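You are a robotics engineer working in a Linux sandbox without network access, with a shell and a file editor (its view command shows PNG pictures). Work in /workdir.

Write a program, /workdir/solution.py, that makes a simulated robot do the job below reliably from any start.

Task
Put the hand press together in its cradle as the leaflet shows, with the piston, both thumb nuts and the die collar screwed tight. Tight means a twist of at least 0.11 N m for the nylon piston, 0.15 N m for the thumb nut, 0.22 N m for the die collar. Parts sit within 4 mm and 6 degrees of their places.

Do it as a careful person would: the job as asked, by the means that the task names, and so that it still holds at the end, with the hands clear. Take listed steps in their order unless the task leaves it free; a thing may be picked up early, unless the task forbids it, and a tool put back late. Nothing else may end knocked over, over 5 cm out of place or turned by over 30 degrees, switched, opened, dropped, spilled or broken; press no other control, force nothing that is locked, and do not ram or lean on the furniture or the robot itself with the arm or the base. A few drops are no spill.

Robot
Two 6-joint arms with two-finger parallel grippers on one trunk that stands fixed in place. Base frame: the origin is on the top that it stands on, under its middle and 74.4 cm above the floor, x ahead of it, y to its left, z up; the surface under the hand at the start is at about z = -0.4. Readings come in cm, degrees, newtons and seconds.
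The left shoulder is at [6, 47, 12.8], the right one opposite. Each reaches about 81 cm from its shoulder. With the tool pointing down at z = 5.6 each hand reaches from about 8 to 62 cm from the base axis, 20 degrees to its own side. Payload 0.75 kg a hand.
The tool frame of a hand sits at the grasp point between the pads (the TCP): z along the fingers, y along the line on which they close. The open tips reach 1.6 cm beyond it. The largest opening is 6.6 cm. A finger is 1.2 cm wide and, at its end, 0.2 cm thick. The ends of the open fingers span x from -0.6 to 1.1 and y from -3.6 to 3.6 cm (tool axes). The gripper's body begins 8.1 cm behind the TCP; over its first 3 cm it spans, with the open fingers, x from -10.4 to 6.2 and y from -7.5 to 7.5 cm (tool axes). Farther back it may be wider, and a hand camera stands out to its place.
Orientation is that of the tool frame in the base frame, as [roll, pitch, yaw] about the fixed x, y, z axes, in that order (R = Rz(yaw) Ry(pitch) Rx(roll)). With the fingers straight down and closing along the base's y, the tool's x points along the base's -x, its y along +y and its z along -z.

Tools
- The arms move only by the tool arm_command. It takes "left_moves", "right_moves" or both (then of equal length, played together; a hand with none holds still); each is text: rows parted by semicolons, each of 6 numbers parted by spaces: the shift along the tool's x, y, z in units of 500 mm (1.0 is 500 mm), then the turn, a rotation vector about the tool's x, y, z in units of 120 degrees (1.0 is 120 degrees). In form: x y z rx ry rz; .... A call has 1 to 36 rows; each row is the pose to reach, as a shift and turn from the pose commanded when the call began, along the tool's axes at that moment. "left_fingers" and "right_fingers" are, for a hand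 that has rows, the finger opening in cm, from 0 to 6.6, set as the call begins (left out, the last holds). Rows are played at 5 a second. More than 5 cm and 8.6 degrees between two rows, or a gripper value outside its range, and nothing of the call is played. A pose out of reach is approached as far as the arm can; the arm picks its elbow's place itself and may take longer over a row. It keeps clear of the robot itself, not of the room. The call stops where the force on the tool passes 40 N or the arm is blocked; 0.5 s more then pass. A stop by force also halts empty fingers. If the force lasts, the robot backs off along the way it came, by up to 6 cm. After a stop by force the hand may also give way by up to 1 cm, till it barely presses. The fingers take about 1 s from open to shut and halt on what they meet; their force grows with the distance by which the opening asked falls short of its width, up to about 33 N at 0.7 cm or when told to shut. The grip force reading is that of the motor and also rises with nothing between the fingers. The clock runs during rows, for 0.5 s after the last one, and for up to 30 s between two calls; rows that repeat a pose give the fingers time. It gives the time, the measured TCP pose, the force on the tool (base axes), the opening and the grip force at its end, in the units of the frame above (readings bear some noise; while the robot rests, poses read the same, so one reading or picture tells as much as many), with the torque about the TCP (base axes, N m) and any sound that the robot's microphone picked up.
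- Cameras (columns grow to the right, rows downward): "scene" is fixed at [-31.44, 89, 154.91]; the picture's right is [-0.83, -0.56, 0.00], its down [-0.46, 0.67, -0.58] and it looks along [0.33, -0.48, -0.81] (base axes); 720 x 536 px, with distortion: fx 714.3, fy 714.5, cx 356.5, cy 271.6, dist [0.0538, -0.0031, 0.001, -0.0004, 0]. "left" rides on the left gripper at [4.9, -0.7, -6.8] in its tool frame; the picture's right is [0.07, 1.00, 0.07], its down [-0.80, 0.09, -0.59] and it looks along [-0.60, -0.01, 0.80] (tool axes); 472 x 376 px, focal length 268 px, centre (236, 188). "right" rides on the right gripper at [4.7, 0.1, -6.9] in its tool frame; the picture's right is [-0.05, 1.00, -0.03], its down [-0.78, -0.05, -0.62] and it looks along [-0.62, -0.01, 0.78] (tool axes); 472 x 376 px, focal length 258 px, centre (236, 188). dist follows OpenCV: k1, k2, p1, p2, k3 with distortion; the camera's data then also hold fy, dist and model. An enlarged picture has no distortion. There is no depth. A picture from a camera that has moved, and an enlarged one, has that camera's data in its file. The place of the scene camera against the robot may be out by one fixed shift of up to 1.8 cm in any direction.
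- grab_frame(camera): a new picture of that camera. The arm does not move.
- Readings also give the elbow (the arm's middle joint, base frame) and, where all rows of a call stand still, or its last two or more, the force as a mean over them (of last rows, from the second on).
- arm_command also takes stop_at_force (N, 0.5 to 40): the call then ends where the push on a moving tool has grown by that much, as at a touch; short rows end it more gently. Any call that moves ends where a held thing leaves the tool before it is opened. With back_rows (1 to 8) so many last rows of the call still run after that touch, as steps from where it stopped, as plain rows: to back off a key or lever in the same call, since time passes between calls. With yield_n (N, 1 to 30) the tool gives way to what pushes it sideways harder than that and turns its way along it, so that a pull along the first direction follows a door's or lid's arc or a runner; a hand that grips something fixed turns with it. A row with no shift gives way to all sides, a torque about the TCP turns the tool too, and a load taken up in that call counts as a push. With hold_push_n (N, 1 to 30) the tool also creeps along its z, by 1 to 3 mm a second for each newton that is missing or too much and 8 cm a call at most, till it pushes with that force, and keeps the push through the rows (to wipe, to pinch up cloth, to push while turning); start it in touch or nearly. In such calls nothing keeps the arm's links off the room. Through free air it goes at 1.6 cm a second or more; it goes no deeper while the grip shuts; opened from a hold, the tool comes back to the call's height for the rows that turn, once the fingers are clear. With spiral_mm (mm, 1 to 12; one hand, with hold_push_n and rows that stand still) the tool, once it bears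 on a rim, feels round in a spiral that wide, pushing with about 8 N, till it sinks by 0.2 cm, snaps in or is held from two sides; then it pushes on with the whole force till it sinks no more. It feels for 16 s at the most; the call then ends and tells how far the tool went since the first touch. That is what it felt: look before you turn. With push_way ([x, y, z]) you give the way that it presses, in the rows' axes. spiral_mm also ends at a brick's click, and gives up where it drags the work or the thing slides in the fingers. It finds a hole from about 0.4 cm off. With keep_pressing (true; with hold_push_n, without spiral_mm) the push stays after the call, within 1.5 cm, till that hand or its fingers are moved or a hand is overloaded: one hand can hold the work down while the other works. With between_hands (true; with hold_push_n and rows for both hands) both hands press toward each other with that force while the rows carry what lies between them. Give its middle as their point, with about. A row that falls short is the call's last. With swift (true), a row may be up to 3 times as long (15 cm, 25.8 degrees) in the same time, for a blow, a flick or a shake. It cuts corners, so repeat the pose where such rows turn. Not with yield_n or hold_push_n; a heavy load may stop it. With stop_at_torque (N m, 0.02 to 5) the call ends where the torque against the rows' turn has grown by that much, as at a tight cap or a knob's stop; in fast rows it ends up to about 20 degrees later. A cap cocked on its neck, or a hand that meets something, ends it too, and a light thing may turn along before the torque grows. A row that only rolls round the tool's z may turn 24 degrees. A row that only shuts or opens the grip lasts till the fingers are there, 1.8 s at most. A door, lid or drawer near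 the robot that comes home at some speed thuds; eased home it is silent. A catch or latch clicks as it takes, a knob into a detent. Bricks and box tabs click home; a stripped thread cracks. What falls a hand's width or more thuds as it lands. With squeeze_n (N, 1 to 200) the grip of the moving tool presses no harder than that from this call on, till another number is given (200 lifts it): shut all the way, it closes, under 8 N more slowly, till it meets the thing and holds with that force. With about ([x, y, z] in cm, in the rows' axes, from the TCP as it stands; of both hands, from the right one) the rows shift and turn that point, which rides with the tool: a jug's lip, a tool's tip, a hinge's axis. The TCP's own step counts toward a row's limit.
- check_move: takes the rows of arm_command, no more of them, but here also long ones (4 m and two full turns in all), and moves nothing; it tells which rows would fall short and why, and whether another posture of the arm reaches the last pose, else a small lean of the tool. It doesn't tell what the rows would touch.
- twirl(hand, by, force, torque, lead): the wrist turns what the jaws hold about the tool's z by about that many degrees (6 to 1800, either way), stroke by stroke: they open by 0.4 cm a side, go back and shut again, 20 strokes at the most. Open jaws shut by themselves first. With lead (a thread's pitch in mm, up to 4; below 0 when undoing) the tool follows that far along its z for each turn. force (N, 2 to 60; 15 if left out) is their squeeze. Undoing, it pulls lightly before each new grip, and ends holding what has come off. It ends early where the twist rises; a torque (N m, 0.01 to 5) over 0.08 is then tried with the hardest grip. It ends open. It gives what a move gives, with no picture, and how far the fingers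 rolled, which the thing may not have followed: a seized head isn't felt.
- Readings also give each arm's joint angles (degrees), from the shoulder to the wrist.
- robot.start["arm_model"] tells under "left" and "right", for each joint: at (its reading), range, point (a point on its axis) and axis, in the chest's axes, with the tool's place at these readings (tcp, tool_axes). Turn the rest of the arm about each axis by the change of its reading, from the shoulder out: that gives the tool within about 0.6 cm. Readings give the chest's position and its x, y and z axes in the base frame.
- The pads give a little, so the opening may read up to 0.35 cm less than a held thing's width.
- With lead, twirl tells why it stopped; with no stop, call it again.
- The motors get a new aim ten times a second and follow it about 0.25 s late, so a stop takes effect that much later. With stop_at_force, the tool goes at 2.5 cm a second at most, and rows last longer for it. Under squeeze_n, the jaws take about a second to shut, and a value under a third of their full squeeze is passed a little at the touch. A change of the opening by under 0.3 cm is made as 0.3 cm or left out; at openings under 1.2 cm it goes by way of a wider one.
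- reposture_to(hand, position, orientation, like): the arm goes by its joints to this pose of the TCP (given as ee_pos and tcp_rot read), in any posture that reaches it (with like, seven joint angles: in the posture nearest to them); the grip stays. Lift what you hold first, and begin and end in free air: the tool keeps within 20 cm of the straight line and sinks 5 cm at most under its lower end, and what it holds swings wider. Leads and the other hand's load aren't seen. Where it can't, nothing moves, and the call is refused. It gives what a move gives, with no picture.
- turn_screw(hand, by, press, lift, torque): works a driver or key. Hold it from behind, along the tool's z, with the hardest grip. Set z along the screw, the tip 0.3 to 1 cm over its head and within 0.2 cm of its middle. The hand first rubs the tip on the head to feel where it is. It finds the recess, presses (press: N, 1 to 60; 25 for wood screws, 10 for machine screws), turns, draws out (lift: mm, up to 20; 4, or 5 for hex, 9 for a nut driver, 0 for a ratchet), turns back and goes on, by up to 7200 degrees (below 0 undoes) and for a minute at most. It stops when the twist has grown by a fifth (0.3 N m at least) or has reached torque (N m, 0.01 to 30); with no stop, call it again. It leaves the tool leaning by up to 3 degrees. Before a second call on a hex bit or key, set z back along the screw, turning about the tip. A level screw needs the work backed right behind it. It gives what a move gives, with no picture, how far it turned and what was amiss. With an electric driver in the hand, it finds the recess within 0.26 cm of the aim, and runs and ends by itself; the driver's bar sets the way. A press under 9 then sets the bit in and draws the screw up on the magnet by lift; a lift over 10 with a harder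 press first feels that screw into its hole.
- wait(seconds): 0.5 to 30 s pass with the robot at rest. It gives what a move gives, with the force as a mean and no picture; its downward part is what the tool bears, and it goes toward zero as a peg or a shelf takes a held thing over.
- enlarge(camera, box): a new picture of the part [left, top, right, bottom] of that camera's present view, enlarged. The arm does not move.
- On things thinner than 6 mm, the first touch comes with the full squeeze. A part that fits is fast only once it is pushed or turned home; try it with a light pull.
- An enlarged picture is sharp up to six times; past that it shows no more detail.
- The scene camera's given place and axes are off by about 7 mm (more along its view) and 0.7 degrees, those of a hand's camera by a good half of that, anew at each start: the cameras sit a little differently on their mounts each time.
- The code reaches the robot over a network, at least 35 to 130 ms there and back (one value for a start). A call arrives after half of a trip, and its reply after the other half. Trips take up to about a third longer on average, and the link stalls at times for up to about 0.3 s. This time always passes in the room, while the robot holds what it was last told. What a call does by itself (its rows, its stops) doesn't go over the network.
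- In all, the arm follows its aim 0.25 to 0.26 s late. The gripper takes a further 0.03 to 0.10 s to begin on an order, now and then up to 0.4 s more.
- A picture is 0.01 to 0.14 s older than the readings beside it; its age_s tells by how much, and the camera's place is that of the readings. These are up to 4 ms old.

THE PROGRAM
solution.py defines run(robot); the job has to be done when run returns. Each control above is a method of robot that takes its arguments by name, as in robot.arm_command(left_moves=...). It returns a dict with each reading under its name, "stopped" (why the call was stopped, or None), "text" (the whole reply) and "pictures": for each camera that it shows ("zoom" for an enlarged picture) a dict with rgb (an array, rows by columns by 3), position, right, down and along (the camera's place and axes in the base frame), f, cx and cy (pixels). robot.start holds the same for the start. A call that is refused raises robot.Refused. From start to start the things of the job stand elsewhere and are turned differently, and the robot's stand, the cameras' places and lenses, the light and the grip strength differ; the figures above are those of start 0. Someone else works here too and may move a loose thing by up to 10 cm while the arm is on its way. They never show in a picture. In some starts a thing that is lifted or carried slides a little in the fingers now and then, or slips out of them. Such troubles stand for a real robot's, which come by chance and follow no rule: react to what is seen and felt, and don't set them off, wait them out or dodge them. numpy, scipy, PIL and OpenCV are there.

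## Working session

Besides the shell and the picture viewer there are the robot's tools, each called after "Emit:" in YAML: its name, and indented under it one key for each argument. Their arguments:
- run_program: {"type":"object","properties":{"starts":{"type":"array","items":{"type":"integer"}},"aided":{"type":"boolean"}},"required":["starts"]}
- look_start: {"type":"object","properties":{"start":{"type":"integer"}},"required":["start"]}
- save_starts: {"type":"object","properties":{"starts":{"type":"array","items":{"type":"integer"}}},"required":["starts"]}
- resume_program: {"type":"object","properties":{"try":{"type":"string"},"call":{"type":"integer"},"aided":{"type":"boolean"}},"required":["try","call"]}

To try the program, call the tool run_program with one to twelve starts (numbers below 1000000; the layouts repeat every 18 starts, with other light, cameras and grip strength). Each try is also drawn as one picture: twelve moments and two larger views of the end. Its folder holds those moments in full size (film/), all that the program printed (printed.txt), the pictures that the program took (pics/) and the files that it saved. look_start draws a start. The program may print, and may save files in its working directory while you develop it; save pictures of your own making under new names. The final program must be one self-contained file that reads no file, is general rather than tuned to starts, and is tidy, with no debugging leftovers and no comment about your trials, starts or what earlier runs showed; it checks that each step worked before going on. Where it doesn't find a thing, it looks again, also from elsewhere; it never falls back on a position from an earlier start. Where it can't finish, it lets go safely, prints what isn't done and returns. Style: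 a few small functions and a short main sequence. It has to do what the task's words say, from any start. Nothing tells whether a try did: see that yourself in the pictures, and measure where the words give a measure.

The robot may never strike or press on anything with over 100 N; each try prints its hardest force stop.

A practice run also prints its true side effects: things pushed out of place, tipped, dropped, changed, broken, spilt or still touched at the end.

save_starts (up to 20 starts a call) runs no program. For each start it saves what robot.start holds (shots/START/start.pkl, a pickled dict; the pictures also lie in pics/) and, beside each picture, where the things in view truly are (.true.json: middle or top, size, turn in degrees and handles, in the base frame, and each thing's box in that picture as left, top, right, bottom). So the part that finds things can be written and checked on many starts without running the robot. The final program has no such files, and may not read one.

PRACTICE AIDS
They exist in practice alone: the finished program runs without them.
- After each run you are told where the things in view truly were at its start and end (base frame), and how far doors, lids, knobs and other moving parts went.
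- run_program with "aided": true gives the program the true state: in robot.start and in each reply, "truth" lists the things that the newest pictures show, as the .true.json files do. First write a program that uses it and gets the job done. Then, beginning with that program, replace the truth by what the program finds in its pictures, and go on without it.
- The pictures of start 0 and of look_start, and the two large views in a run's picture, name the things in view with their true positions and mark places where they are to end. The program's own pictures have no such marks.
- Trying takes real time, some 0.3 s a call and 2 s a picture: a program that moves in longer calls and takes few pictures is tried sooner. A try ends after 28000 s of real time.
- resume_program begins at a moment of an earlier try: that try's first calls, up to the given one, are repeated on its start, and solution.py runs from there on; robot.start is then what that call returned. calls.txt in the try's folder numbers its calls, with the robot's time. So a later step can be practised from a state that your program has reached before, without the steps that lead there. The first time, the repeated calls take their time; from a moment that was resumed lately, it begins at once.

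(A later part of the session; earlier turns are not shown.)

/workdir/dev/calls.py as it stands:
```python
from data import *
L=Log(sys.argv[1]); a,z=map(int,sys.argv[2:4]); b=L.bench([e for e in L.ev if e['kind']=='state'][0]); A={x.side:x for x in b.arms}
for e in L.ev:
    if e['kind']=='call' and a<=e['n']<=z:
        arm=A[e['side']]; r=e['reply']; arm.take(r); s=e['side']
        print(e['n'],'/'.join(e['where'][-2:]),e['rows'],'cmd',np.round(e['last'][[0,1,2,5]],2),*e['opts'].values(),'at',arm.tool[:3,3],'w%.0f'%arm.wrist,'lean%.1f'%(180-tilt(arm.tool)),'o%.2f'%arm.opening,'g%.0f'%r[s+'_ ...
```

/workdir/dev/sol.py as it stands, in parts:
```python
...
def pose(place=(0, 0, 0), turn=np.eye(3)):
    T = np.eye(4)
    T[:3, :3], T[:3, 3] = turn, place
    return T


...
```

```bash
cd /workdir && cat > dev/p.sh <<'EOF'
#!/bin/bash
# p.sh run from to   (compact printed log by call number)
f=$(ls /workdir/runs/$1*/trace.txt 2>/dev/null || ls /workdir/runs/$1*/printed.txt)
awk -v a=${2:-0} -v b=${3:-99999} '{if($1+0>0)n=$1+0; if(n>=a&&n<=b)print}' $f | sed 's/ true d/ d/; s/  */ /g; s/\[ /[/g; s/ \]/]/g; s/-0\. /0 /g; s/0\./\./g; s/; the commanded pose.*//' | cut -c1-${W:-150}
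EOF
chmod +x dev/p.sh; sed -i 's/s\/0\\.\/\\.\/g/s\/\\b0\\.\/.\/g/' dev/p.sh; dev/p.sh 038_start144 1480 1600
```

```text
1480 1943 see r die 3 m0.80 at [28.57 -1.42 12.78] moved [-.03 0 -.26] tilt .3 d[0 .1 -.] tilt 0 yaw -37.0
1480 1943 see r dark bar 3 m0.76 at [28.64 -1.4 7.31] moved [. .01 -.03] tilt .2 d[-.1 0 .] tilt 0 yaw -90.0
1480 1943 finish die True [-.02 .03 -.03] tilt .3 yaw -63.6
1480 1943 ===== collar real 2384
1480 1943 attempt
1487 1950 see r die 3 m0.76 at [28.57 -1.42 12.79] moved [0 . .01] tilt .3 d[0 .1 -.] tilt 0 yaw -37.0
1494 1963 see r collar 3 m0.61 at [29.27 -43.74 1.22] moved [.01 .02 .02] tilt .5 d[-.1 0 .] tilt 0 yaw -104.0
1495 1963 pick right collar lean 0 strain 2.0
1500 1972 see r collar 1 m0.74 at [29.22 -43.74 1.32] moved [-.04 -.01 .1] tilt .6 d[-.2 0 .1] tilt 0 yaw -104.0
1503 1976 sink .90 [.02 -.01 -.99] push 3
1507 1981 hand collar m0.57 open -.12 shift [.07 -.01 -.06] turn [-.1 -.2 .4] d[-.2 . .1] tilt 1 yaw -104.0
1511 1990 hand collar m0.60 open -.12 shift [-.02 -.02 -.02] turn [-.1 .3 .1] d[0 . .1] tilt 1 yaw -51.0
1515 2001 home 2 [-.04 .01 -.14] [. .1 .2] elbow 56
1516 2001 hand collar m0.61 open -.12 shift [.01 . .02] turn [-.5 .7 -.] d[-.1 0 .] tilt 1 yaw -50.0
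1520 2006 sink 1.84 [-.07 -.16 -.95] push -4
1521 2006 hand collar m0.65 open -.12 shift [. .02 -.02] turn [-.1 . .] d[-.1 . .1] tilt 1 yaw -50.0
1521 2006 lower collar False height 1.20
1524 2009 hand collar m0.62 open -.12 shift [. .02 .02] turn [0 -1.1 .4] d[-.1 . .1] tilt 2 yaw -51.0
1531 2034 home 5 [.06 -.01 -.11] [-.3 . -.1] elbow 54
1532 2034 hand collar m0.61 open -.14 shift [0 -.02 .02] turn [-.1 .3 .4] d[0 0 .] tilt 0 yaw -50.0
1536 2039 sink 1.87 [-.05 -.14 -.16] push -4
1537 2039 hand collar m0.66 open -.14 shift [-.02 .01 .02] turn [.2 .4 .2] d[-.1 -.1 -.] tilt 1 yaw -49.0
1537 2039 lower collar False height 1.98
1540 2042 hand collar m0.65 open -.14 shift [. .01 -.01] turn [. .5 .2] d[-.1 . .] tilt 1 yaw -49.0
1546 2061 home 4 [.02 -.01 -.04] [-.1 .1 -.1] elbow 56
1547 2061 hand collar m0.65 open -.14 shift [0 .01 .] turn [.2 .1 .1] d[-.1 0 .] tilt 1 yaw -48.0
1551 2067 sink 1.95 [-.08 -.15 -.51] push -4
1552 2067 hand collar m0.69 open -.14 shift [.02 -.01 .02] turn [.1 -.3 .1] d[-.1 . -.] tilt 0 yaw -48.0
1552 2067 lower collar False height 1.72
1555 2070 hand collar m0.66 open -.14 shift [-.01 -.02 -.02] turn [-.1 .4 .] d[-.1 . .1] tilt 0 yaw -48.0
1561 2090 home 4 [.04 .02 .03] [-.2 .1 .1] elbow 57
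1562 2090 hand collar m0.71 open -.14 shift [-.01 .01 .02] turn [.1 2.4 .1] d[0 . -.] tilt 1 yaw -48.0
1567 2097 sink 2.00 [-.07 -.21 -1.08] push -3
1568 2097 hand collar m0.77 open -.14 shift [.01 0 -.02] turn [.1 .3 .] d[-.1 0 .] tilt 0 yaw -48.0
1568 2097 lower collar False height 1.24
1572 2101 hand collar m0.64 open -.17 shift [.14 0 .13] turn [-.1 -3.2 -.3] d[0 -.1 .1] tilt 3 yaw -46.0
1579 2126 home 5 [.02 .02 .01] [-.2 .1 -.1] elbow 54
1580 2126 hand collar m0.65 open -.17 shift [-.02 . .01] turn [.1 -.1 -.3] d[-.1 -.1 .1] tilt 0 yaw -46.0
1584 2132 sink 2.00 [-.1 -.21 -.45] push -4
1585 2132 hand collar m0.64 open -.17 shift [0 -.01 .03] turn [.1 -.2 -.2] d[-.1 -.1 -.] tilt 0 yaw -46.0
1585 2132 lower collar False height 1.82
1588 2134 hand collar m0.63 open -.17 shift [-.03 -.01 .01] turn [-.2 -.2 -.2] d[-.1 0 .1] tilt 1 yaw -46.0
1593 2151 home 3 [.01 -.01 -.23] [-.4 .3 .] elbow 55
1594 2151 hand collar m0.66 open -.17 shift [.01 .03 -.01] turn [.1 0 -.1] d[-.1 . .1] tilt 1 yaw -47.0
1598 2156 sink 1.78 [-.03 -.12 -.79] push -4
1599 2156 hand collar m0.73 open -.17 shift [-.01 .02 .02] turn [-.1 2.7 -.1] d[-.1 . .] tilt 0 yaw -47.0
1599 2156 lower collar False height 1.26
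collar: the collar does not go on
1599 2156 attempt
```

```bash
cd /workdir && dev/p.sh 038_start145 0 460
```

```text
 159 171 scan 30
 159 171 survey table -.08 size 1.076 real 299 crad .64 (26,4) t0 | dark .74 (41,35) t1 | pale .77 (31,42) t0 | barr .73 (37,-18) t0 | pist .80 (31,-3
 159 171 ===== pale bar real 299
 159 171 attempt
 175 210 see l cradle 3 m0.75 at [26. 4.21 4.91] moved [-.02 -.12 .06] tilt .4 d[. -.2 .1] tilt 0 yaw -98.0
 190 221 see l pale bar 3 m0.71 at [30.88 41.7 3.17] moved [-.01 .05 .1] tilt .1 d[.1 -.2 .2] tilt 0 yaw 75.0
 191 221 pick left pale bar lean 0 strain .5
 198 227 see l pale bar 1 m0.62 at [30.88 41.67 3.11] moved [0 -.03 -.05] tilt .1 d[.1 -.2 .1] tilt 0 yaw 75.0
 202 234 sink .81 [.01 .04 -.81] push 4
 208 237 hand pale bar m0.56 open .23 shift [0 -.02 .09] turn [-.3 . .1] d[.1 -.1 .] tilt 2 yaw 74.0
 215 246 hand pale bar m0.81 open .23 shift [-.01 .03 .03] turn [.6 .1 -.1] d[0 -.1 -.1] tilt 0 yaw -97.0
 219 258 home 2 [-.04 -.01 -.17] [.4 .1 -.1] elbow 97
 223 258 hand pale bar m0.83 open .23 shift [0 0 -.02] turn [.2 .2 -.] d[-.1 -.1 -.] tilt 0 yaw -98.0
 227 264 sink 1.89 [0 -.05 -1.86] push 3
 231 264 hand pale bar m0.83 open .23 shift [.01 .04 .02] turn [.2 .1 -.1] d[0 -.2 -.] tilt 0 yaw -98.0
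 239 276 sink 3.86 [.01 -.05 -3.89] push 3
 243 276 hand pale bar m0.80 open .23 shift [.01 -.02 .02] turn [. . .1] d[0 -.1 -.] tilt 0 yaw -98.0
 243 276 lower pale bar True height -.19
 273 293 see l pale bar 3 m0.81 at [25.98 4.01 5.77] moved [. -.18 -.07] tilt 1.1 d[0 -.2 .1] tilt 0 yaw -98.0
 273 293 see l cradle 3 m0.71 at [26. 4.21 4.89] moved [. 0 -.01] tilt .4 d[. -.2 .1] tilt 0 yaw -98.0
 273 293 finish pale bar True [-.17 -.05 -.06] tilt 1.1 yaw .0
 273 293 ===== piston real 431
 273 293 attempt
 282 313 see r piston 3 m0.64 at [30.8 -35.18 2.35] moved [.01 .03 .07] tilt 95.6 d[-.5 . .2] tilt 96 yaw -142.0
 286 313 pick right piston lean 45 strain 5.7
 291 324 see r piston 1 m0.78 at [30.8 -35.21 2.35] moved [0 -.03 -.] tilt 96.1 d[-.5 0 .2] tilt 96 yaw -142.0
 295 329 sink .87 [.13 . -.87] push 4
 298 334 hand piston m0.64 open -.19 shift [.06 .01 .05] turn [-.1 .1 -.4] d[-.7 . -.1] tilt 95 yaw -179.0
 304 344 hand piston m0.78 open -.19 shift [-.03 .04 -.03] turn [.1 -.6 .2] d[-.4 -.2 .1] tilt 1 yaw -30.0
 310 353 sink 1.68 [-.01 -.01 -1.16] push 4
 313 359 set down piston [45.3 -29.96 3.48]
 313 359 attempt
 332 375 see r pale bar 3 m0.77 at [26.1 4.26 5.66] moved [.13 .25 -.11] tilt .2 d[.1 .1 -.] tilt 0 yaw -98.0
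 342 391 see r piston 3 m0.56 at [45.08 -30.04 3.65] moved [-.22 -.08 .17] tilt .4 d[-.4 -.1 .2] tilt 0 yaw -29.0
 343 391 pick right piston lean 0 strain .1
 350 402 see r piston 1 m0.70 at [45.09 -30.03 3.6] moved [. .01 -.05] tilt .5 d[-.4 -.1 .2] tilt 0 yaw -29.0
 355 409 sink .73 [-.11 -.03 -.88] push 3
 359 413 hand piston m0.59 open -.16 shift [-.04 .03 .07] turn [.1 .3 .1] d[-.5 -.1 .1] tilt 2 yaw -29.0
 363 422 hand piston m0.69 open -.16 shift [.03 . .01] turn [-.1 .1 -.] d[. .1 -.1] tilt 1 yaw 8.0
 368 438 home 3 [-.06 . -.1] [. .2 .2] elbow 40
 369 438 hand piston m0.68 open -.16 shift [-.02 -.03 -.05] turn [0 .1 -.] d[.1 .2 .] tilt 1 yaw 9.0
 374 445 sink 1.46 [-.04 -.08 -.25] push -6
 375 445 hand piston m0.71 open -.16 shift [.01 .02 .01] turn [.2 -.4 -.1] d[. .1 -.] tilt 2 yaw 9.0
 375 445 lower piston False height 1.45
 378 448 hand piston m0.73 open -.16 shift [. -.02 .03] turn [. .1 -.] d[. .1 .] tilt 1 yaw 9.0
 385 471 home 5 [-.07 -.01 -.12] [-.3 .2 .1] elbow 39
 386 471 hand piston m0.73 open -.16 shift [-.08 .01 -.03] turn [0 -1.5 -.1] d[.1 .1 -.] tilt 2 yaw 9.0
 386 471 lower piston False height 1.68
 390 475 hand piston m0.72 open -.16 shift [.02 -.02 .] turn [0 -.3 -.] d[.1 .2 .] tilt 1 yaw 9.0
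 402 519 home 10 [-.13 .03 .1] [0 .2 .1] elbow 33
 403 519 hand piston m0.72 open -.16 shift [-.01 .01 .01] turn [-.4 -.2 -.] d[. .1 -.] tilt 1 yaw 9.0
 408 527 sink 1.60 [.14 -.1 -.51] push -5
 409 527 hand piston m0.73 open -.16 shift [.04 .03 .] turn [-.3 1.2 -.] d[. .1 -.1] tilt 1 yaw 8.0
 409 527 lower piston False height 1.34
 412 529 hand piston m0.65 open -.16 shift [-.05 -.02 .03] turn [. -.1 .] d[. .2 -.1] tilt 1 yaw 9.0
 420 557 home 6 [-.02 -.01 -.19] [0 .1 -.] elbow 38
 421 557 hand piston m0.70 open -.16 shift [.03 -.03 -.04] turn [.2 .1 -.] d[.1 .1 .] tilt 1 yaw 8.0
 425 562 sink 1.36 [.02 . -.63] push -5
 426 562 hand piston m0.71 open -.16 shift [-.03 .02 .01] turn [.3 -.3 -.1] d[.1 .2 -.] tilt 1 yaw 8.0
 426 562 lower piston False height .97
 429 565 hand piston m0.73 open -.16 shift [-.07 .03 -.01] turn [0 -1.1 -.1] d[.1 .2 -.] tilt 2 yaw 8.0
 434 581 home 3 [0 .03 -.17] [-.4 . -.] elbow 31
 435 581 hand piston m0.73 open -.16 shift [.05 . .01] turn [.1 -.1 -.1] d[.1 .2 -.] tilt 0 yaw 8.0
 439 586 sink 1.33 [-.07 -.12 -.73] push -6
 440 586 hand piston m0.73 open -.16 shift [-.05 -.02 -.02] turn [. .1 -.] d[.1 .2 -.] tilt 1 yaw 8.0
 440 586 lower piston False height .86
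 443 589 hand piston m0.73 open -.16 shift [.04 -.01 .02] turn [.1 -.1 -.] d[. .2 -.] tilt 1 yaw 8.0
 453 625 home 8 [-.08 .02 -.11] [0 . .] elbow 34
 454 625 hand piston m0.74 open -.16 shift [-.08 .02 -.01] turn [-.1 -2.1 .] d[. .1 -.] tilt 3 yaw 8.0
 454 625 lower piston False height 1.66
piston: the piston does not go on
 454 625 attempt
piston: the right arm was stopped: stopped in row 18 (right hand): the held thing left the tool
 458 632 attempt
```

```bash
cd /workdir/dev && python3 calls.py 038_start144 1508 1552 | sed 's/  */ /g' | cut -c1-150; echo; python3 calls.py 038_start145 363 375 | sed 's/  */ /g'| cut -c1-150; python3 calls.py 038_start145 420 458 | sed 's/  */ /g'| cut -c1-150
```

```text
1508 move/follow 4 cmd [ 0.06 -0.13 -4.43 0.13] at [ 29.05 -43.81 8.79] w6 lean1.6 o3.72 g28 F [ 0 0 -4] tw-0.01 
1509 go/travel 25 cmd [ -6.72 35.31 -9.57 -43.53] at [34.21 -8.36 17.85] w8 lean1.2 o3.72 g28 F [-5 -8 -4] tw0.01 
1510 go/travel 6 cmd [-1.49 8.84 -0.32 -9.14] at [28.94 -1.13 17.81] w8 lean1.4 o3.72 g28 F [ -5 -12 -4] tw0.04 
1512 move/follow 6 cmd [ 0.07 0.25 1.68 -0.18] at [28.97 -0.95 15.56] w8 lean1.0 o3.72 g28 F [4 7 2] tw0.03 
1513 move/follow 3 cmd [ 0.24 0.11 0.03 -0.3 ] at [28.79 -1.06 14.94] w8 lean0.6 o3.72 g28 F [ 5 13 1] tw-0.01 
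1514 home_in/follow 17 cmd [ 0.01 0. -0. 0.09] at [28.73 -1.14 15. ] w8 lean0.2 o3.72 g28 F [ 6 11 1] tw0.01 
1515 home_in/follow 17 cmd [-0.04 0.01 -0.37 0.1 ] at [28.71 -1.08 15.38] w8 lean0.2 o3.72 g28 F [ 6 12 1] tw0.01 
1517 sink/follow 4 cmd [ 0.01 0.01 0.6 -0.02] at [28.7 -1.12 14.8 ] w8 lean0.3 o3.72 g28 F [ 6 12 1] tw-0.01 
1518 sink/follow 4 cmd [ 0. 0.01 0.6 -0.02] at [28.72 -1.08 14.29] w8 lean0.2 o3.72 g28 F [ 6 13 1] tw0.01 
1519 sink/follow 4 cmd [ 0.01 0.01 0.6 -0.02] at [28.77 -1.1 14.3 ] w8 lean0.5 o3.72 g27 F [3 8 6] tw-0.06 
1520 move/follow 2 cmd [-0.01 -0.01 -0.72 0.02] at [28.64 -1.24 14.43] w8 lean0.2 o3.72 g28 F [-1 -3 -4] tw-0.00 
1522 move/follow 5 cmd [-0.03 -0.03 -3. 0.09] at [28.62 -1.26 17.61] w8 lean0.3 o3.72 g28 F [-2 -4 -4] tw0.01 
1523 go/travel 2 cmd [-0.24 -0.02 0.01 0.25] at [28.9 -1.14 18.25] w8 lean1.2 o3.72 g28 F [-3 -7 -4] tw0.03 
1525 move/follow 7 cmd [ 0.07 0.17 2.11 -0.68] at [28.83 -0.9 16.67] w8 lean0.6 o3.72 g28 F [0 1 2] tw-0.03 
1526 move/follow 7 cmd [ 0.19 -0.04 1.13 -0.29] at [28.65 -1.14 15.27] w8 lean1.3 o3.72 g28 F [-3 -5 -2] tw0.01 
1527 home_in/follow 17 cmd [ 0.01 -0. -0. 0.12] at [28.6 -1.09 14.83] w8 lean1.9 o3.72 g28 F [2 7 2] tw-0.03 
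1528 home_in/follow 17 cmd [-0.08 -0.11 -0.5 0.14] at [28.75 -0.99 15.03] w8 lean1.3 o3.72 g28 F [4 9 2] tw-0.03 
1529 home_in/follow 17 cmd [ 0.03 -0.06 -0.36 0.03] at [28.81 -1.03 15.19] w8 lean1.3 o3.72 g29 F [ 5 11 2] tw0.01 
1530 home_in/follow 17 cmd [ 0.03 -0.01 -0.25 0.08] at [28.7 -1.07 15.09] w8 lean1.5 o3.70 g28 F [ 6 13 2] tw-0.01 
1531 home_in/follow 17 cmd [-0.03 -0.06 -0.32 -0.02] at [28.85 -1.08 15.43] w8 lean1.1 o3.70 g28 F [ 7 13 2] tw-0.01 
1533 sink/follow 4 cmd [-0. 0.02 0.6 -0.02] at [28.88 -1.08 14.88] w8 lean1.0 o3.70 g27 F [ 6 13 2] tw-0.01 
1534 sink/follow 4 cmd [-0. 0.02 0.6 -0.02] at [28.89 -1.09 14.67] w8 lean0.8 o3.70 g28 F [ 6 13 4] tw-0.02 
1535 sink/follow 4 cmd [ 0. 0.02 0.6 -0.02] at [28.88 -1.08 14.65] w8 lean0.7 o3.70 g28 F [ 4 10 7] tw-0.00 
1536 move/follow 3 cmd [-0.02 -0.02 -1.02 0.03] at [28.8 -1.22 15.26] w8 lean0.6 o3.70 g28 F [-3 -7 -4] tw0.02 
1538 move/follow 4 cmd [-0.02 -0.05 -2. 0.06] at [28.77 -1.22 17.47] w8 lean0.6 o3.70 g27 F [-4 -8 -5] tw-0.00 
1539 go/travel 2 cmd [-0.17 -0.05 -0.13 -0.69] at [28.82 -1.17 17.94] w7 lean0.7 o3.70 g28 F [ -5 -11 -5] tw-0.02 
1541 move/follow 6 cmd [-0.06 0.02 1.77 -0.48] at [29.02 -0.94 16.07] w7 lean0.6 o3.70 g28 F [2 4 2] tw0.02 
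1542 move/follow 4 cmd [0.22 0.03 0.49 0.19] at [28.92 -1.16 14.82] w6 lean0.4 o3.70 g28 F [4 9 0] tw0.03 
1543 home_in/follow 17 cmd [ 0.01 -0. -0. 0.19] at [28.88 -1.01 14.89] w7 lean0.6 o3.70 g28 F [ 5 11 1] tw-0.05 
1544 home_in/follow 17 cmd [ 0.05 -0.05 -0.48 -0.04] at [28.83 -1.16 15.09] w7 lean0.6 o3.70 g28 F [ 5 12 1] tw-0.01 
1545 home_in/follow 17 cmd [-0.06 -0.02 -0.34 -0.04] at [28.97 -1.11 15.33] w7 lean0.7 o3.70 g28 F [ 6 12 2] tw-0.00 
1546 home_in/follow 17 cmd [ 0.03 0.05 -0.17 -0.05] at [28.91 -1.12 15.53] w7 lean0.7 o3.70 g28 F [ 6 13 2] tw-0.01 
1548 sink/follow 4 cmd [ 0.01 0.01 0.6 -0.02] at [28.93 -1.1 14.93] w7 lean0.8 o3.70 g28 F [ 6 13 1] tw0.04 
1549 sink/follow 4 cmd [ 0.01 0.01 0.6 -0.02] at [28.91 -1.11 14.65] w7 lean1.0 o3.70 g28 F [ 4 12 3] tw0.03 
1550 sink/follow 4 cmd [ 0.02 0.01 0.6 -0.02] at [28.91 -1.12 14.66] w7 lean1.5 o3.70 g28 F [4 9 7] tw0.03 
1551 move/follow 3 cmd [-0.03 -0.02 -0.93 0.03] at [28.83 -1.27 15.02] w7 lean1.0 o3.70 g28 F [-1 -4 -4] tw-0.01 

364 move/follow 7 cmd [ 0.25 0.53 1.93 -0.69] at [26.33 4.46 12.93] w2 lean0.3 o2.19 g29 F [ 6 15 7] tw-0.03 
365 move/follow 3 cmd [ 0.07 0.05 -0.4 -0.23] at [26.32 4.45 12.94] w2 lean0.4 o2.19 g29 F [ 6 16 5] tw-0.03 
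366 home_in/follow 17 cmd [ 0.02 -0.01 -0. -0.16] at [25.76 4.56 12.96] w2 lean0.4 o2.19 g29 F [ 5 17 5] tw0.03 
367 home_in/follow 17 cmd [-0.05 -0.36 -0.23 0.23] at [26.07 4.49 13.24] w2 lean0.6 o2.19 g29 F [ 1 1 -1] tw-0.05 
368 home_in/follow 17 cmd [ 0. -0.12 -0.05 0.11] at [26.18 4.42 13.22] w2 lean0.5 o2.19 g29 F [2 8 0] tw0.03 
370 sink/follow 4 cmd [ 0.04 0.04 0.6 -0.1 ] at [26.2 4.46 12.5 ] w2 lean0.4 o2.19 g29 F [ 6 15 3] tw-0.00 
371 sink/follow 4 cmd [ 0.03 0.04 0.6 -0.1 ] at [26.19 4.51 12.21] w2 lean0.7 o2.19 g29 F [ 4 12 2] tw-0.02 
372 sink/follow 4 cmd [ 0.03 0.03 0.45 -0.07] at [26.2 4.5 12.21] w2 lean1.1 o2.19 g29 F [ 4 14 7] tw-0.01 
373 sink/follow 4 cmd [ 0.03 0.03 0.46 -0.07] at [26.18 4.51 12.21] w2 lean1.4 o2.19 g29 F [ 3 12 10] tw-0.01 
374 move/follow 3 cmd [-0.08 -0.08 -1.1 0.18] at [26.14 4.34 12.97] w2 lean1.1 o2.19 g29 F [ -5 -13 -6] tw-0.01 
420 home_in/follow 17 cmd [0.07 0.05 0.2 0.01] at [26.02 4.41 13.12] w3 lean0.9 o2.19 g29 F [ 5 15 3] tw0.04 
422 sink/follow 4 cmd [ 0.02 0.05 0.6 -0.11] at [26.03 4.39 12.93] w3 lean0.8 o2.19 g29 F [ 3 11 5] tw-0.02 
423 sink/follow 4 cmd [ 0.03 0.05 0.6 -0.1 ] at [26.11 4.43 12.43] w3 lean0.7 o2.19 g29 F [ 3 12 3] tw-0.02 
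424 sink/follow 4 cmd [ 0.03 0.05 0.6 -0.1 ] at [26.13 4.51 12.19] w3 lean0.6 o2.19 g29 F [ 6 15 8] tw-0.01 
425 move/follow 3 cmd [-0.05 -0.07 -0.86 0.15] at [26.04 4.42 12.5 ] w3 lean0.6 o2.19 g28 F [-2 -3 -5] tw-0.05 
427 move/follow 5 cmd [-0.15 -0.23 -2.99 0.58] at [25.99 4.15 16.01] w2 lean0.6 o2.19 g30 F [ -7 -16 -6] tw0.01 
428 go/travel 3 cmd [-0.36 0.01 0.7 0.36] at [26.12 4.57 15.39] w2 lean1.0 o2.19 g29 F [ -5 -15 -5] tw-0.03 
430 move/follow 5 cmd [ 0.07 0.02 1.55 -0.12] at [26.24 4.61 13.74] w2 lean1.9 o2.19 g29 F [ 0 -1 -2] tw-0.01 
431 move/follow 4 cmd [ 0.11 0.02 0.46 -0.17] at [26.25 4.59 12.78] w2 lean2.3 o2.19 g29 F [ 3 10 1] tw0.01 
432 home_in/follow 17 cmd [ 0.03 0.01 -0.01 -0.06] at [26.17 4.55 12.19] w3 lean2.6 o2.19 g29 F [ 7 20 2] tw0.00 
433 home_in/follow 17 cmd [-0.01 -0.08 -0.75 -0.06] at [26.17 4.58 12.68] w3 lean2.7 o2.19 g29 F [ 6 20 2] tw-0.04 
434 home_in/follow 17 cmd [ 0.01 -0.06 -0.41 0.02] at [26.2 4.59 13.09] w2 lean2.3 o2.19 g29 F [ 6 20 2] tw-0.06 
436 sink/follow 4 cmd [ 0.01 0.04 0.6 -0.12] at [26.2 4.58 12.53] w2 lean2.5 o2.19 g29 F [ 7 20 1] tw0.01 
437 sink/follow 4 cmd [ 0.01 0.04 0.6 -0.12] at [26.2 4.58 12.18] w2 lean2.1 o2.19 g29 F [ 5 18 2] tw0.03 
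438 sink/follow 4 cmd [ 0.01 0.03 0.41 -0.08] at [26.21 4.58 12.18] w2 lean1.7 o2.19 g29 F [ 4 13 4] tw0.00 
439 move/follow 2 cmd [-0.01 -0.05 -0.7 0.13] at [26.14 4.47 12.36] w2 lean1.9 o2.19 g29 F [-2 -2 -6] tw-0.06 
441 move/follow 5 cmd [-0.06 -0.18 -3. 0.7 ] at [26.07 4.3 16.62] w2 lean0.9 o2.19 g29 F [ -5 -13 -5] tw0.03 
442 go/travel 2 cmd [0.05 0.01 1.22 0.17] at [26.12 4.29 15.41] w2 lean2.0 o2.19 g29 F [ -6 -13 -5] tw0.02 
444 move/follow 5 cmd [-0.02 0.03 1.54 -0.15] at [26.21 4.54 13.04] w3 lean2.7 o2.19 g29 F [ 5 14 2] tw0.03 
445 move/follow 3 cmd [ 0.22 -0.12 -0.23 -0.14] at [26.14 4.44 12.97] w3 lean1.9 o2.19 g29 F [ 6 22 2] tw-0.01 
446 home_in/follow 17 cmd [-0. 0.01 -0. 0. ] at [26.2 4.37 12.88] w3 lean2.3 o2.19 g29 F [ 7 20 3] tw-0.01 
447 home_in/follow 17 cmd [ 0.03 -0.05 -0.28 -0.07] at [26.16 4.36 13.29] w2 lean2.1 o2.19 g29 F [ 5 17 2] tw0.01 
448 home_in/follow 17 cmd [ 0.02 -0.04 0.01 0.02] at [26.13 4.31 13.43] w3 lean1.8 o2.19 g29 F [ 5 17 2] tw-0.04 
449 home_in/follow 17 cmd [-0.02 -0.04 0.11 -0.05] at [26.15 4.34 13.27] w2 lean2.3 o2.19 g29 F [ 6 20 3] tw-0.07 
450 home_in/follow 17 cmd [-0. -0.05 -0.01 0.02] at [26.11 4.27 13.03] w2 lean2.1 o2.19 g29 F [ 6 21 2] tw-0.02 
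451 home_in/follow 17 cmd [-0.06 -0.06 -0.17 0.13] at [26.11 4.36 13.15] w2 lean2.3 o2.19 g29 F [ 5 19 2] tw0.01 
452 home_in/follow 17 cmd [ 0. -0.08 -0.08 0.08] at [26.12 4.34 13.31] w3 lean2.1 o2.19 g29 F [ 5 19 1] tw-0.01 
453 home_in/follow 17 cmd [-0.01 -0.06 0.03 0.02] at [26.12 4.33 13.17] w3 lean2.0 o2.19 g29 F [ 5 20 2] tw0.01 
455 empty_hands/grip 4 cmd [0. 0. 0. 0.] 200 0.0 at [26.12 4.33 13.16] w3 lean2.0 o2.19 g29 F [ 6 19 2] tw-0.01 
457 move/follow 4 cmd [-0.03 -0.11 -2. 0.46] at [26.12 4.09 16.47] w2 lean0.8 o2.19 g29 F [ -6 -14 -6] tw0.01 
458 go/travel 24 cmd [ 14.91 9.35 6.58 -20.99] at [16.04 -0.78 11.24] w-1 lean3.4 o0.00 g22 F [-2 -9 -2] tw0.02 stopped in row 18 (right hand): the he
```

```bash
cd /workdir && dev/p.sh 038_start152 270 430; cd dev; python3 calls.py 038_start152 425 485 | sed 's/  */ /g' | cut -c1-130
```

```text
 292 319 see l pale bar 3 m0.74 at [24.89 7.95 5.5] moved [. -.07 -.03] tilt .2 d[-.1 -.3 .1] tilt 0 yaw -87.0
 292 319 see l cradle 3 m0.68 at [24.86 7.98 4.66] moved [0 -.01 .] tilt .5 d[-.1 -.2 .1] tilt 0 yaw -87.0
 292 319 finish pale bar True [-.06 0 -.04] tilt .2 yaw -.0
 292 319 ===== piston real 445
 292 319 attempt
 303 341 see r piston 3 m0.70 at [25.5 -37.33 1.25] moved [.05 .07 -.12] tilt 94.9 d[-.1 0 -.1] tilt 95 yaw -79.0
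 307 341 pick right piston lean 55 strain 3.9
 314 354 see r piston 1 m0.69 at [25.55 -37.31 1.24] moved [.04 .02 -.] tilt 93.7 d[-.1 0 -.1] tilt 95 yaw -79.0
 322 364 sink .79 [.16 .02 -.84] push 2
 325 367 hand piston m0.63 open -.19 shift [-.09 -.02 -.02] turn [-.1 2. .2] d[-.1 -.1 -.1] tilt 96 yaw -76.0
 333 382 hand piston m0.67 open -.19 shift [-.02 . .05] turn [-.1 -.4 .3] d[-.2 . .2] tilt 1 yaw -42.0
 338 389 sink 1.38 [.12 .18 -.62] push 3
 339 391 set down piston [11.93 -2.85 3.22]
 339 391 attempt
 364 418 see l pale bar 3 m0.71 at [24.89 7.97 5.56] moved [-.01 .02 .06] tilt .4 d[-.1 -.2 .2] tilt 0 yaw -87.0
 372 431 see l piston 3 m0.60 at [11.96 -3.19 3.59] moved [.03 -.33 .37] tilt .8 d[0 -.2 .3] tilt 0 yaw -42.0
 373 431 pick left piston lean 0 strain .1
 378 439 see l piston 1 m0.65 at [11.97 -3.25 3.55] moved [.01 -.07 -.04] tilt .9 d[0 -.3 .3] tilt 0 yaw -42.0
 382 444 sink .76 [.06 -.05 -.8] push 2
 386 449 hand piston m0.74 open -.19 shift [-.13 .06 .06] turn [.3 .5 .1] d[. -.3 .2] tilt 2 yaw -43.0
 389 453 hand piston m0.68 open -.19 shift [.02 -.01 .05] turn [.1 . .1] d[.1 -.2 -.] tilt 1 yaw -37.0
 393 465 home 2 [.03 0 .18] [-.3 -.2 .1] elbow 87
 394 465 hand piston m0.70 open -.19 shift [-.02 -.01 -.] turn [-.1 . .1] d[. -.2 .] tilt 1 yaw -36.0
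 403 475 sink 1.63 [.11 -.09 -1.51] push 5
 404 475 hand piston m0.71 open -.19 shift [.04 -.04 -.01] turn [.7 1.7 .] d[0 -.2 .] tilt 0 yaw -37.0
 404 475 lower piston True height .34
 424 488 see l piston 3 m0.47 at [24.92 7.92 9.45] moved [.04 -.06 .19] tilt .6 d[-.1 -.2 .2] tilt 0 yaw -37.0
 424 488 see l pale bar 3 m0.82 at [24.88 7.9 5.58] moved [-.01 -.07 .01] tilt .2 d[-.1 -.2 .2] tilt 0 yaw -87.0
 424 488 begun piston [-.01 .01 .55] tilt .6 yaw -4.3
425 go/travel 25 cmd [ -0.16 0.09 1.55 -164.6 ] 6.6 at [24.93 7.72 15.82] w-45 lean1.0 o6.60 g0 F [ 1 0 -1] tw-0.03 
426 go/travel 17 cmd [ 0.12 -0.04 1.03 -109.74] 6.6 at [24.87 7.78 14.98] w-155 lean1.2 o6.60 g0 F [ 1 -1 0] tw-0.02 
427 screw/grip 4 cmd [0. 0. 0. 0.] 200 2.897694938885679 at [24.87 7.78 14.98] w-155 lean1.2 o2.91 g0 F [1 0 1] tw-0.01 
428 move/follow 5 cmd [-0.14 0.05 1.72 -0.02] at [24.8 7.89 13.86] w-155 lean0.7 o2.91 g0 F [ 0 -2 4] tw0.02 
429 move/follow 12 cmd [-0.02 -0. 2. -0.01] at [24.89 7.84 11.81] w-155 lean0.2 o2.91 g0 F [0 1 2] tw0.01 
430 screw/grip 4 cmd [0. 0. 0. 0.] 6 0.0 at [24.89 7.84 11.81] w-155 lean0.2 o2.08 g6 F [ 0 -1 2] tw0.03 
431 screw/roll 23 cmd [ 0. 0. 0. -49.7] at [25. 7.92 11.62] w154 lean0.2 o2.08 g6 F [ 0 -2 1] tw0.05 
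432 screw/grip 4 cmd [0. 0. 0. 0.] 200 2.897694938885679 at [25. 7.92 11.62] w155 lean0.1 o2.88 g0 F [0 1 1] tw0.01 
433 screw/roll 18 cmd [ 0. 0. 0. 50.2] at [24.91 8.04 11.44] w-155 lean0.8 o2.88 g0 F [0 2 2] tw-0.00 
434 move/follow 2 cmd [ 0.11 -0.04 -0.34 -0.38] at [24.93 8.01 11.44] w-155 lean0.7 o2.88 g0 F [ 1 -2 1] tw0.01 
435 move/follow 2 cmd [ 0.08 -0.02 -0.34 0.03] at [25.04 7.78 11.45] w-156 lean0.1 o2.88 g0 F [ 3 -8 0] tw0.01 
436 move/follow 2 cmd [-0.14 0.08 -0.32 0.17] at [25.03 7.81 11.67] w-155 lean0.2 o2.88 g0 F [ 3 -6 -1] tw0.01 
437 move/follow 2 cmd [-0.11 0.09 -0.1 -0.03] at [24.98 7.95 11.71] w-155 lean0.0 o2.88 g0 F [ 3 -6 -2] tw-0.04 
438 screw/grip 4 cmd [0. 0. 0. 0.] 6 0.0 at [24.9 8.07 11.72] w-155 lean0.4 o2.08 g6 F [ 4 -9 0] tw-0.00 
439 screw/roll 23 cmd [ 0. 0. 0. -49.8] at [24.89 8.07 11.74] w154 lean0.4 o2.08 g6 F [ 2 -4 1] tw0.04 
440 screw/grip 4 cmd [0. 0. 0. 0.] 200 2.897694938885679 at [24.89 8.08 11.73] w155 lean0.4 o2.88 g0 F [ 3 -7 0] tw0.03 
441 screw/roll 18 cmd [ 0. 0. 0. 50.4] at [24.83 8.07 11.81] w-155 lean0.4 o2.88 g0 F [ 1 -2 -1] tw-0.02 
442 move/follow 2 cmd [ 0.14 -0.11 0. -0.56] at [24.83 8.07 11.81] w-155 lean0.3 o2.88 g0 F [ 1 -1 -2] tw-0.00 
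443 move/follow 2 cmd [ 0.15 -0.11 0. -0.15] at [24.85 7.95 11.8 ] w-155 lean0.1 o2.88 g0 F [ 0 0 -2] tw-0.00 
444 screw/grip 4 cmd [0. 0. 0. 0.] 6 0.0 at [24.86 7.94 11.81] w-156 lean0.1 o2.08 g6 F [-2 3 1] tw0.01 
445 screw/roll 23 cmd [ 0. 0. 0. -49.5] at [24.96 7.87 11.85] w155 lean0.3 o2.08 g6 F [ 2 -3 0] tw0.06 
446 screw/grip 4 cmd [0. 0. 0. 0.] 200 2.897694938885679 at [24.96 7.87 11.85] w155 lean0.4 o2.88 g0 F [ 0 -1 -3] tw0.03 
447 screw/roll 18 cmd [ 0. 0. 0. 50.] at [24.98 7.88 11.85] w-155 lean0.3 o2.88 g0 F [ 0 1 -4] tw-0.04 
448 screw/grip 4 cmd [0. 0. 0. 0.] 6 0.0 at [24.97 7.88 11.85] w-155 lean0.3 o2.08 g6 F [ 2 -4 0] tw0.02 
449 screw/roll 23 cmd [ 0. 0. 0. -50.3] at [24.94 7.84 11.87] w154 lean0.4 o2.08 g6 F [ 2 -2 1] tw0.06 
450 screw/grip 4 cmd [0. 0. 0. 0.] 200 2.897694938885679 at [24.98 7.76 11.84] w155 lean0.6 o2.88 g0 F [ 3 -5 0] tw0.03 
451 screw/roll 18 cmd [ 0. 0. 0. 50.3] at [24.95 7.85 11.88] w-155 lean0.3 o2.88 g0 F [ 2 -2 -2] tw0.02 
452 move/follow 2 cmd [-0.07 0.04 0.4 -0.39] at [25. 7.78 11.89] w-155 lean0.5 o2.88 g0 F [1 0 0] tw-0.03 
453 move/follow 2 cmd [-0.14 0.08 0.41 0.03] at [25.02 7.71 11.81] w-155 lean0.8 o2.88 g0 F [ 1 -3 2] tw0.03 
454 move/follow 2 cmd [-0.21 0.1 0.32 0.04] at [24.91 7.93 11.6 ] w-155 lean0.3 o2.88 g0 F [-1 0 1] tw0.01 
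455 screw/grip 4 cmd [0. 0. 0. 0.] 6 0.0 at [24.86 7.99 11.5 ] w-155 lean0.1 o2.08 g6 F [0 1 1] tw-0.03 
456 screw/roll 23 cmd [ 0. 0. 0. -49.9] at [24.95 8.14 11.41] w154 lean0.3 o2.11 g5 F [-1 2 0] tw0.02 
457 screw/grip 4 cmd [0. 0. 0. 0.] 200 2.897694938885679 at [24.96 8.09 11.38] w155 lean0.1 o2.88 g0 F [ 2 -4 2] tw-0.00 
458 screw/roll 18 cmd [ 0. 0. 0. 50.2] at [24.86 8.26 11.34] w-155 lean0.8 o2.88 g0 F [-2 8 -2] tw-0.02 
459 move/follow 2 cmd [ 0.34 -0.08 -0.01 -0.32] at [24.87 8.06 11.33] w-155 lean0.1 o2.88 g0 F [-2 6 -1] tw-0.00 
460 move/follow 2 cmd [ 0.14 -0.06 -0.01 -0.19] at [24.88 8.02 11.35] w-156 lean0.0 o2.88 g0 F [-3 8 0] tw0.01 
461 screw/grip 4 cmd [0. 0. 0. 0.] 6 0.0 at [24.94 7.9 11.32] w-156 lean0.1 o2.08 g6 F [-3 6 -1] tw0.00 
462 screw/roll 23 cmd [ 0. 0. 0. -49.4] at [24.72 8.32 11.53] w3 lean1.2 o0.43 g0 F [0 1 1] tw-0.02 stopped in row 12 (left hand):
463 screw/grip 4 cmd [0. 0. 0. 0.] 200 2.897694938885679 at [24.6 8.29 11.51] w3 lean1.2 o2.91 g0 F [-1 1 -2] tw-0.03 
464 screw/roll 10 cmd [ 0. 0. 0. -158.2] at [22.87 7.2 11.75] w-154 lean1.2 o2.85 g0 F [-4 -8 5] tw-0.14 
465 move/follow 4 cmd [-0.87 -1.99 0.47 -2.49] at [23.13 7.19 11.76] w-155 lean1.0 o2.73 g0 F [-9 -8 10] tw-0.10 
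466 move/follow 4 cmd [-0.83 -1.75 0.48 -1.36] at [24.05 7.26 11.99] w-154 lean1.4 o2.73 g0 F [-14 -8 14] tw-0.13 
467 move/follow 3 cmd [-0.73 -0.82 0.69 -1.61] at [24.74 7.27 12.15] w-154 lean1.8 o2.73 g0 F [-14 -5 17] tw-0.16 
468 move/follow 3 cmd [-0.68 -0.12 0.82 -0.99] at [29.69 11.3 9.99] w-156 lean3.1 o2.91 g0 F [1 0 1] tw-0.02 
469 move/follow 9 cmd [ 2.8 5. -1.87 7.5 ] at [25.39 8.85 9.9 ] w-155 lean2.8 o2.94 g1 F [ 2 4 -2] tw0.11 
470 screw/grip 4 cmd [0. 0. 0. 0.] 6 0.0 at [26.2 9.17 10.05] w-156 lean2.7 o0.00 g2 F [ 7 -1 -1] tw0.14 
471 screw/roll 23 cmd [ 0. 0. 0. -49.5] at [26.14 9.28 11.03] w155 lean2.1 o0.00 g0 F [ 2 10 8] tw0.13 
472 screw/grip 4 cmd [0. 0. 0. 0.] 200 2.897694938885679 at [26.87 9.88 11.11] w156 lean2.6 o2.67 g0 F [ 2 13 8] tw-0.06 
473 screw/roll 18 cmd [ 0. 0. 0. 49.1] at [23.77 7.83 10.93] w-154 lean1.1 o2.88 g0 F [-5 5 0] tw-0.04 
474 move/follow 3 cmd [-0.18 -1.18 -0.33 -1.94] at [23.98 7.86 10.99] w-156 lean1.0 o2.79 g0 F [-7 3 1] tw0.03 
475 move/follow 3 cmd [-0.1 -0.97 -0.28 -0.53] at [24.13 7.87 11.02] w-155 lean0.9 o2.76 g0 F [-10 6 -1] tw0.00 
476 move/follow 3 cmd [-0.08 -0.82 -0.26 -0.53] at [27.35 8.67 11.56] w-155 lean1.0 o2.91 g0 F [-1 2 -1] tw0.02 
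477 move/follow 5 cmd [0.69 2.44 0.09 2.85] at [25.47 7.82 11.29] w-155 lean0.9 o2.91 g0 F [ 4 -5 3] tw0.04 
478 move/follow 2 cmd [-0.1 0.52 -0.05 0.64] at [25.08 7.93 11.25] w-155 lean0.3 o2.91 g0 F [ 4 -6 1] tw0.05 
479 r/roll 3 cmd [0. 0. 0. 2.9] at [25.13 7.99 11.24] w-152 lean0.2 o2.91 g1 F [ 4 -2 2] tw0.08 
480 r/roll 3 cmd [0. 0. 0. 2.9] at [25.12 8.09 11.25] w-150 lean0.4 o2.91 g0 F [ 3 -1 2] tw0.08 
481 r/roll 3 cmd [0. 0. 0. 2.9] at [25.2 8.15 11.26] w-147 lean0.4 o2.88 g0 F [ 3 -1 3] tw0.12 
482 tighten/grip 4 cmd [0. 0. 0. 0.] 200 0.0 at [24.47 7.8 11.24] w-146 lean0.3 o0.00 g25 F [ 2 -4 0] tw-0.01 
483 r/roll 3 cmd [0. 0. 0. 2.9] at [24.47 7.8 11.24] w-143 lean0.3 o0.00 g25 F [ 3 -6 0] tw0.05 
484 r/roll 3 cmd [0. 0. 0. 2.9] at [24.47 7.8 11.24] w-140 lean0.3 o0.00 g26 F [ 2 -4 0] tw0.03 
485 r/roll 3 cmd [0. 0. 0. 2.9] at [24.47 7.8 11.24] w-138 lean0.2 o0.00 g24 F [ 4 -6 0] tw-0.00 
```

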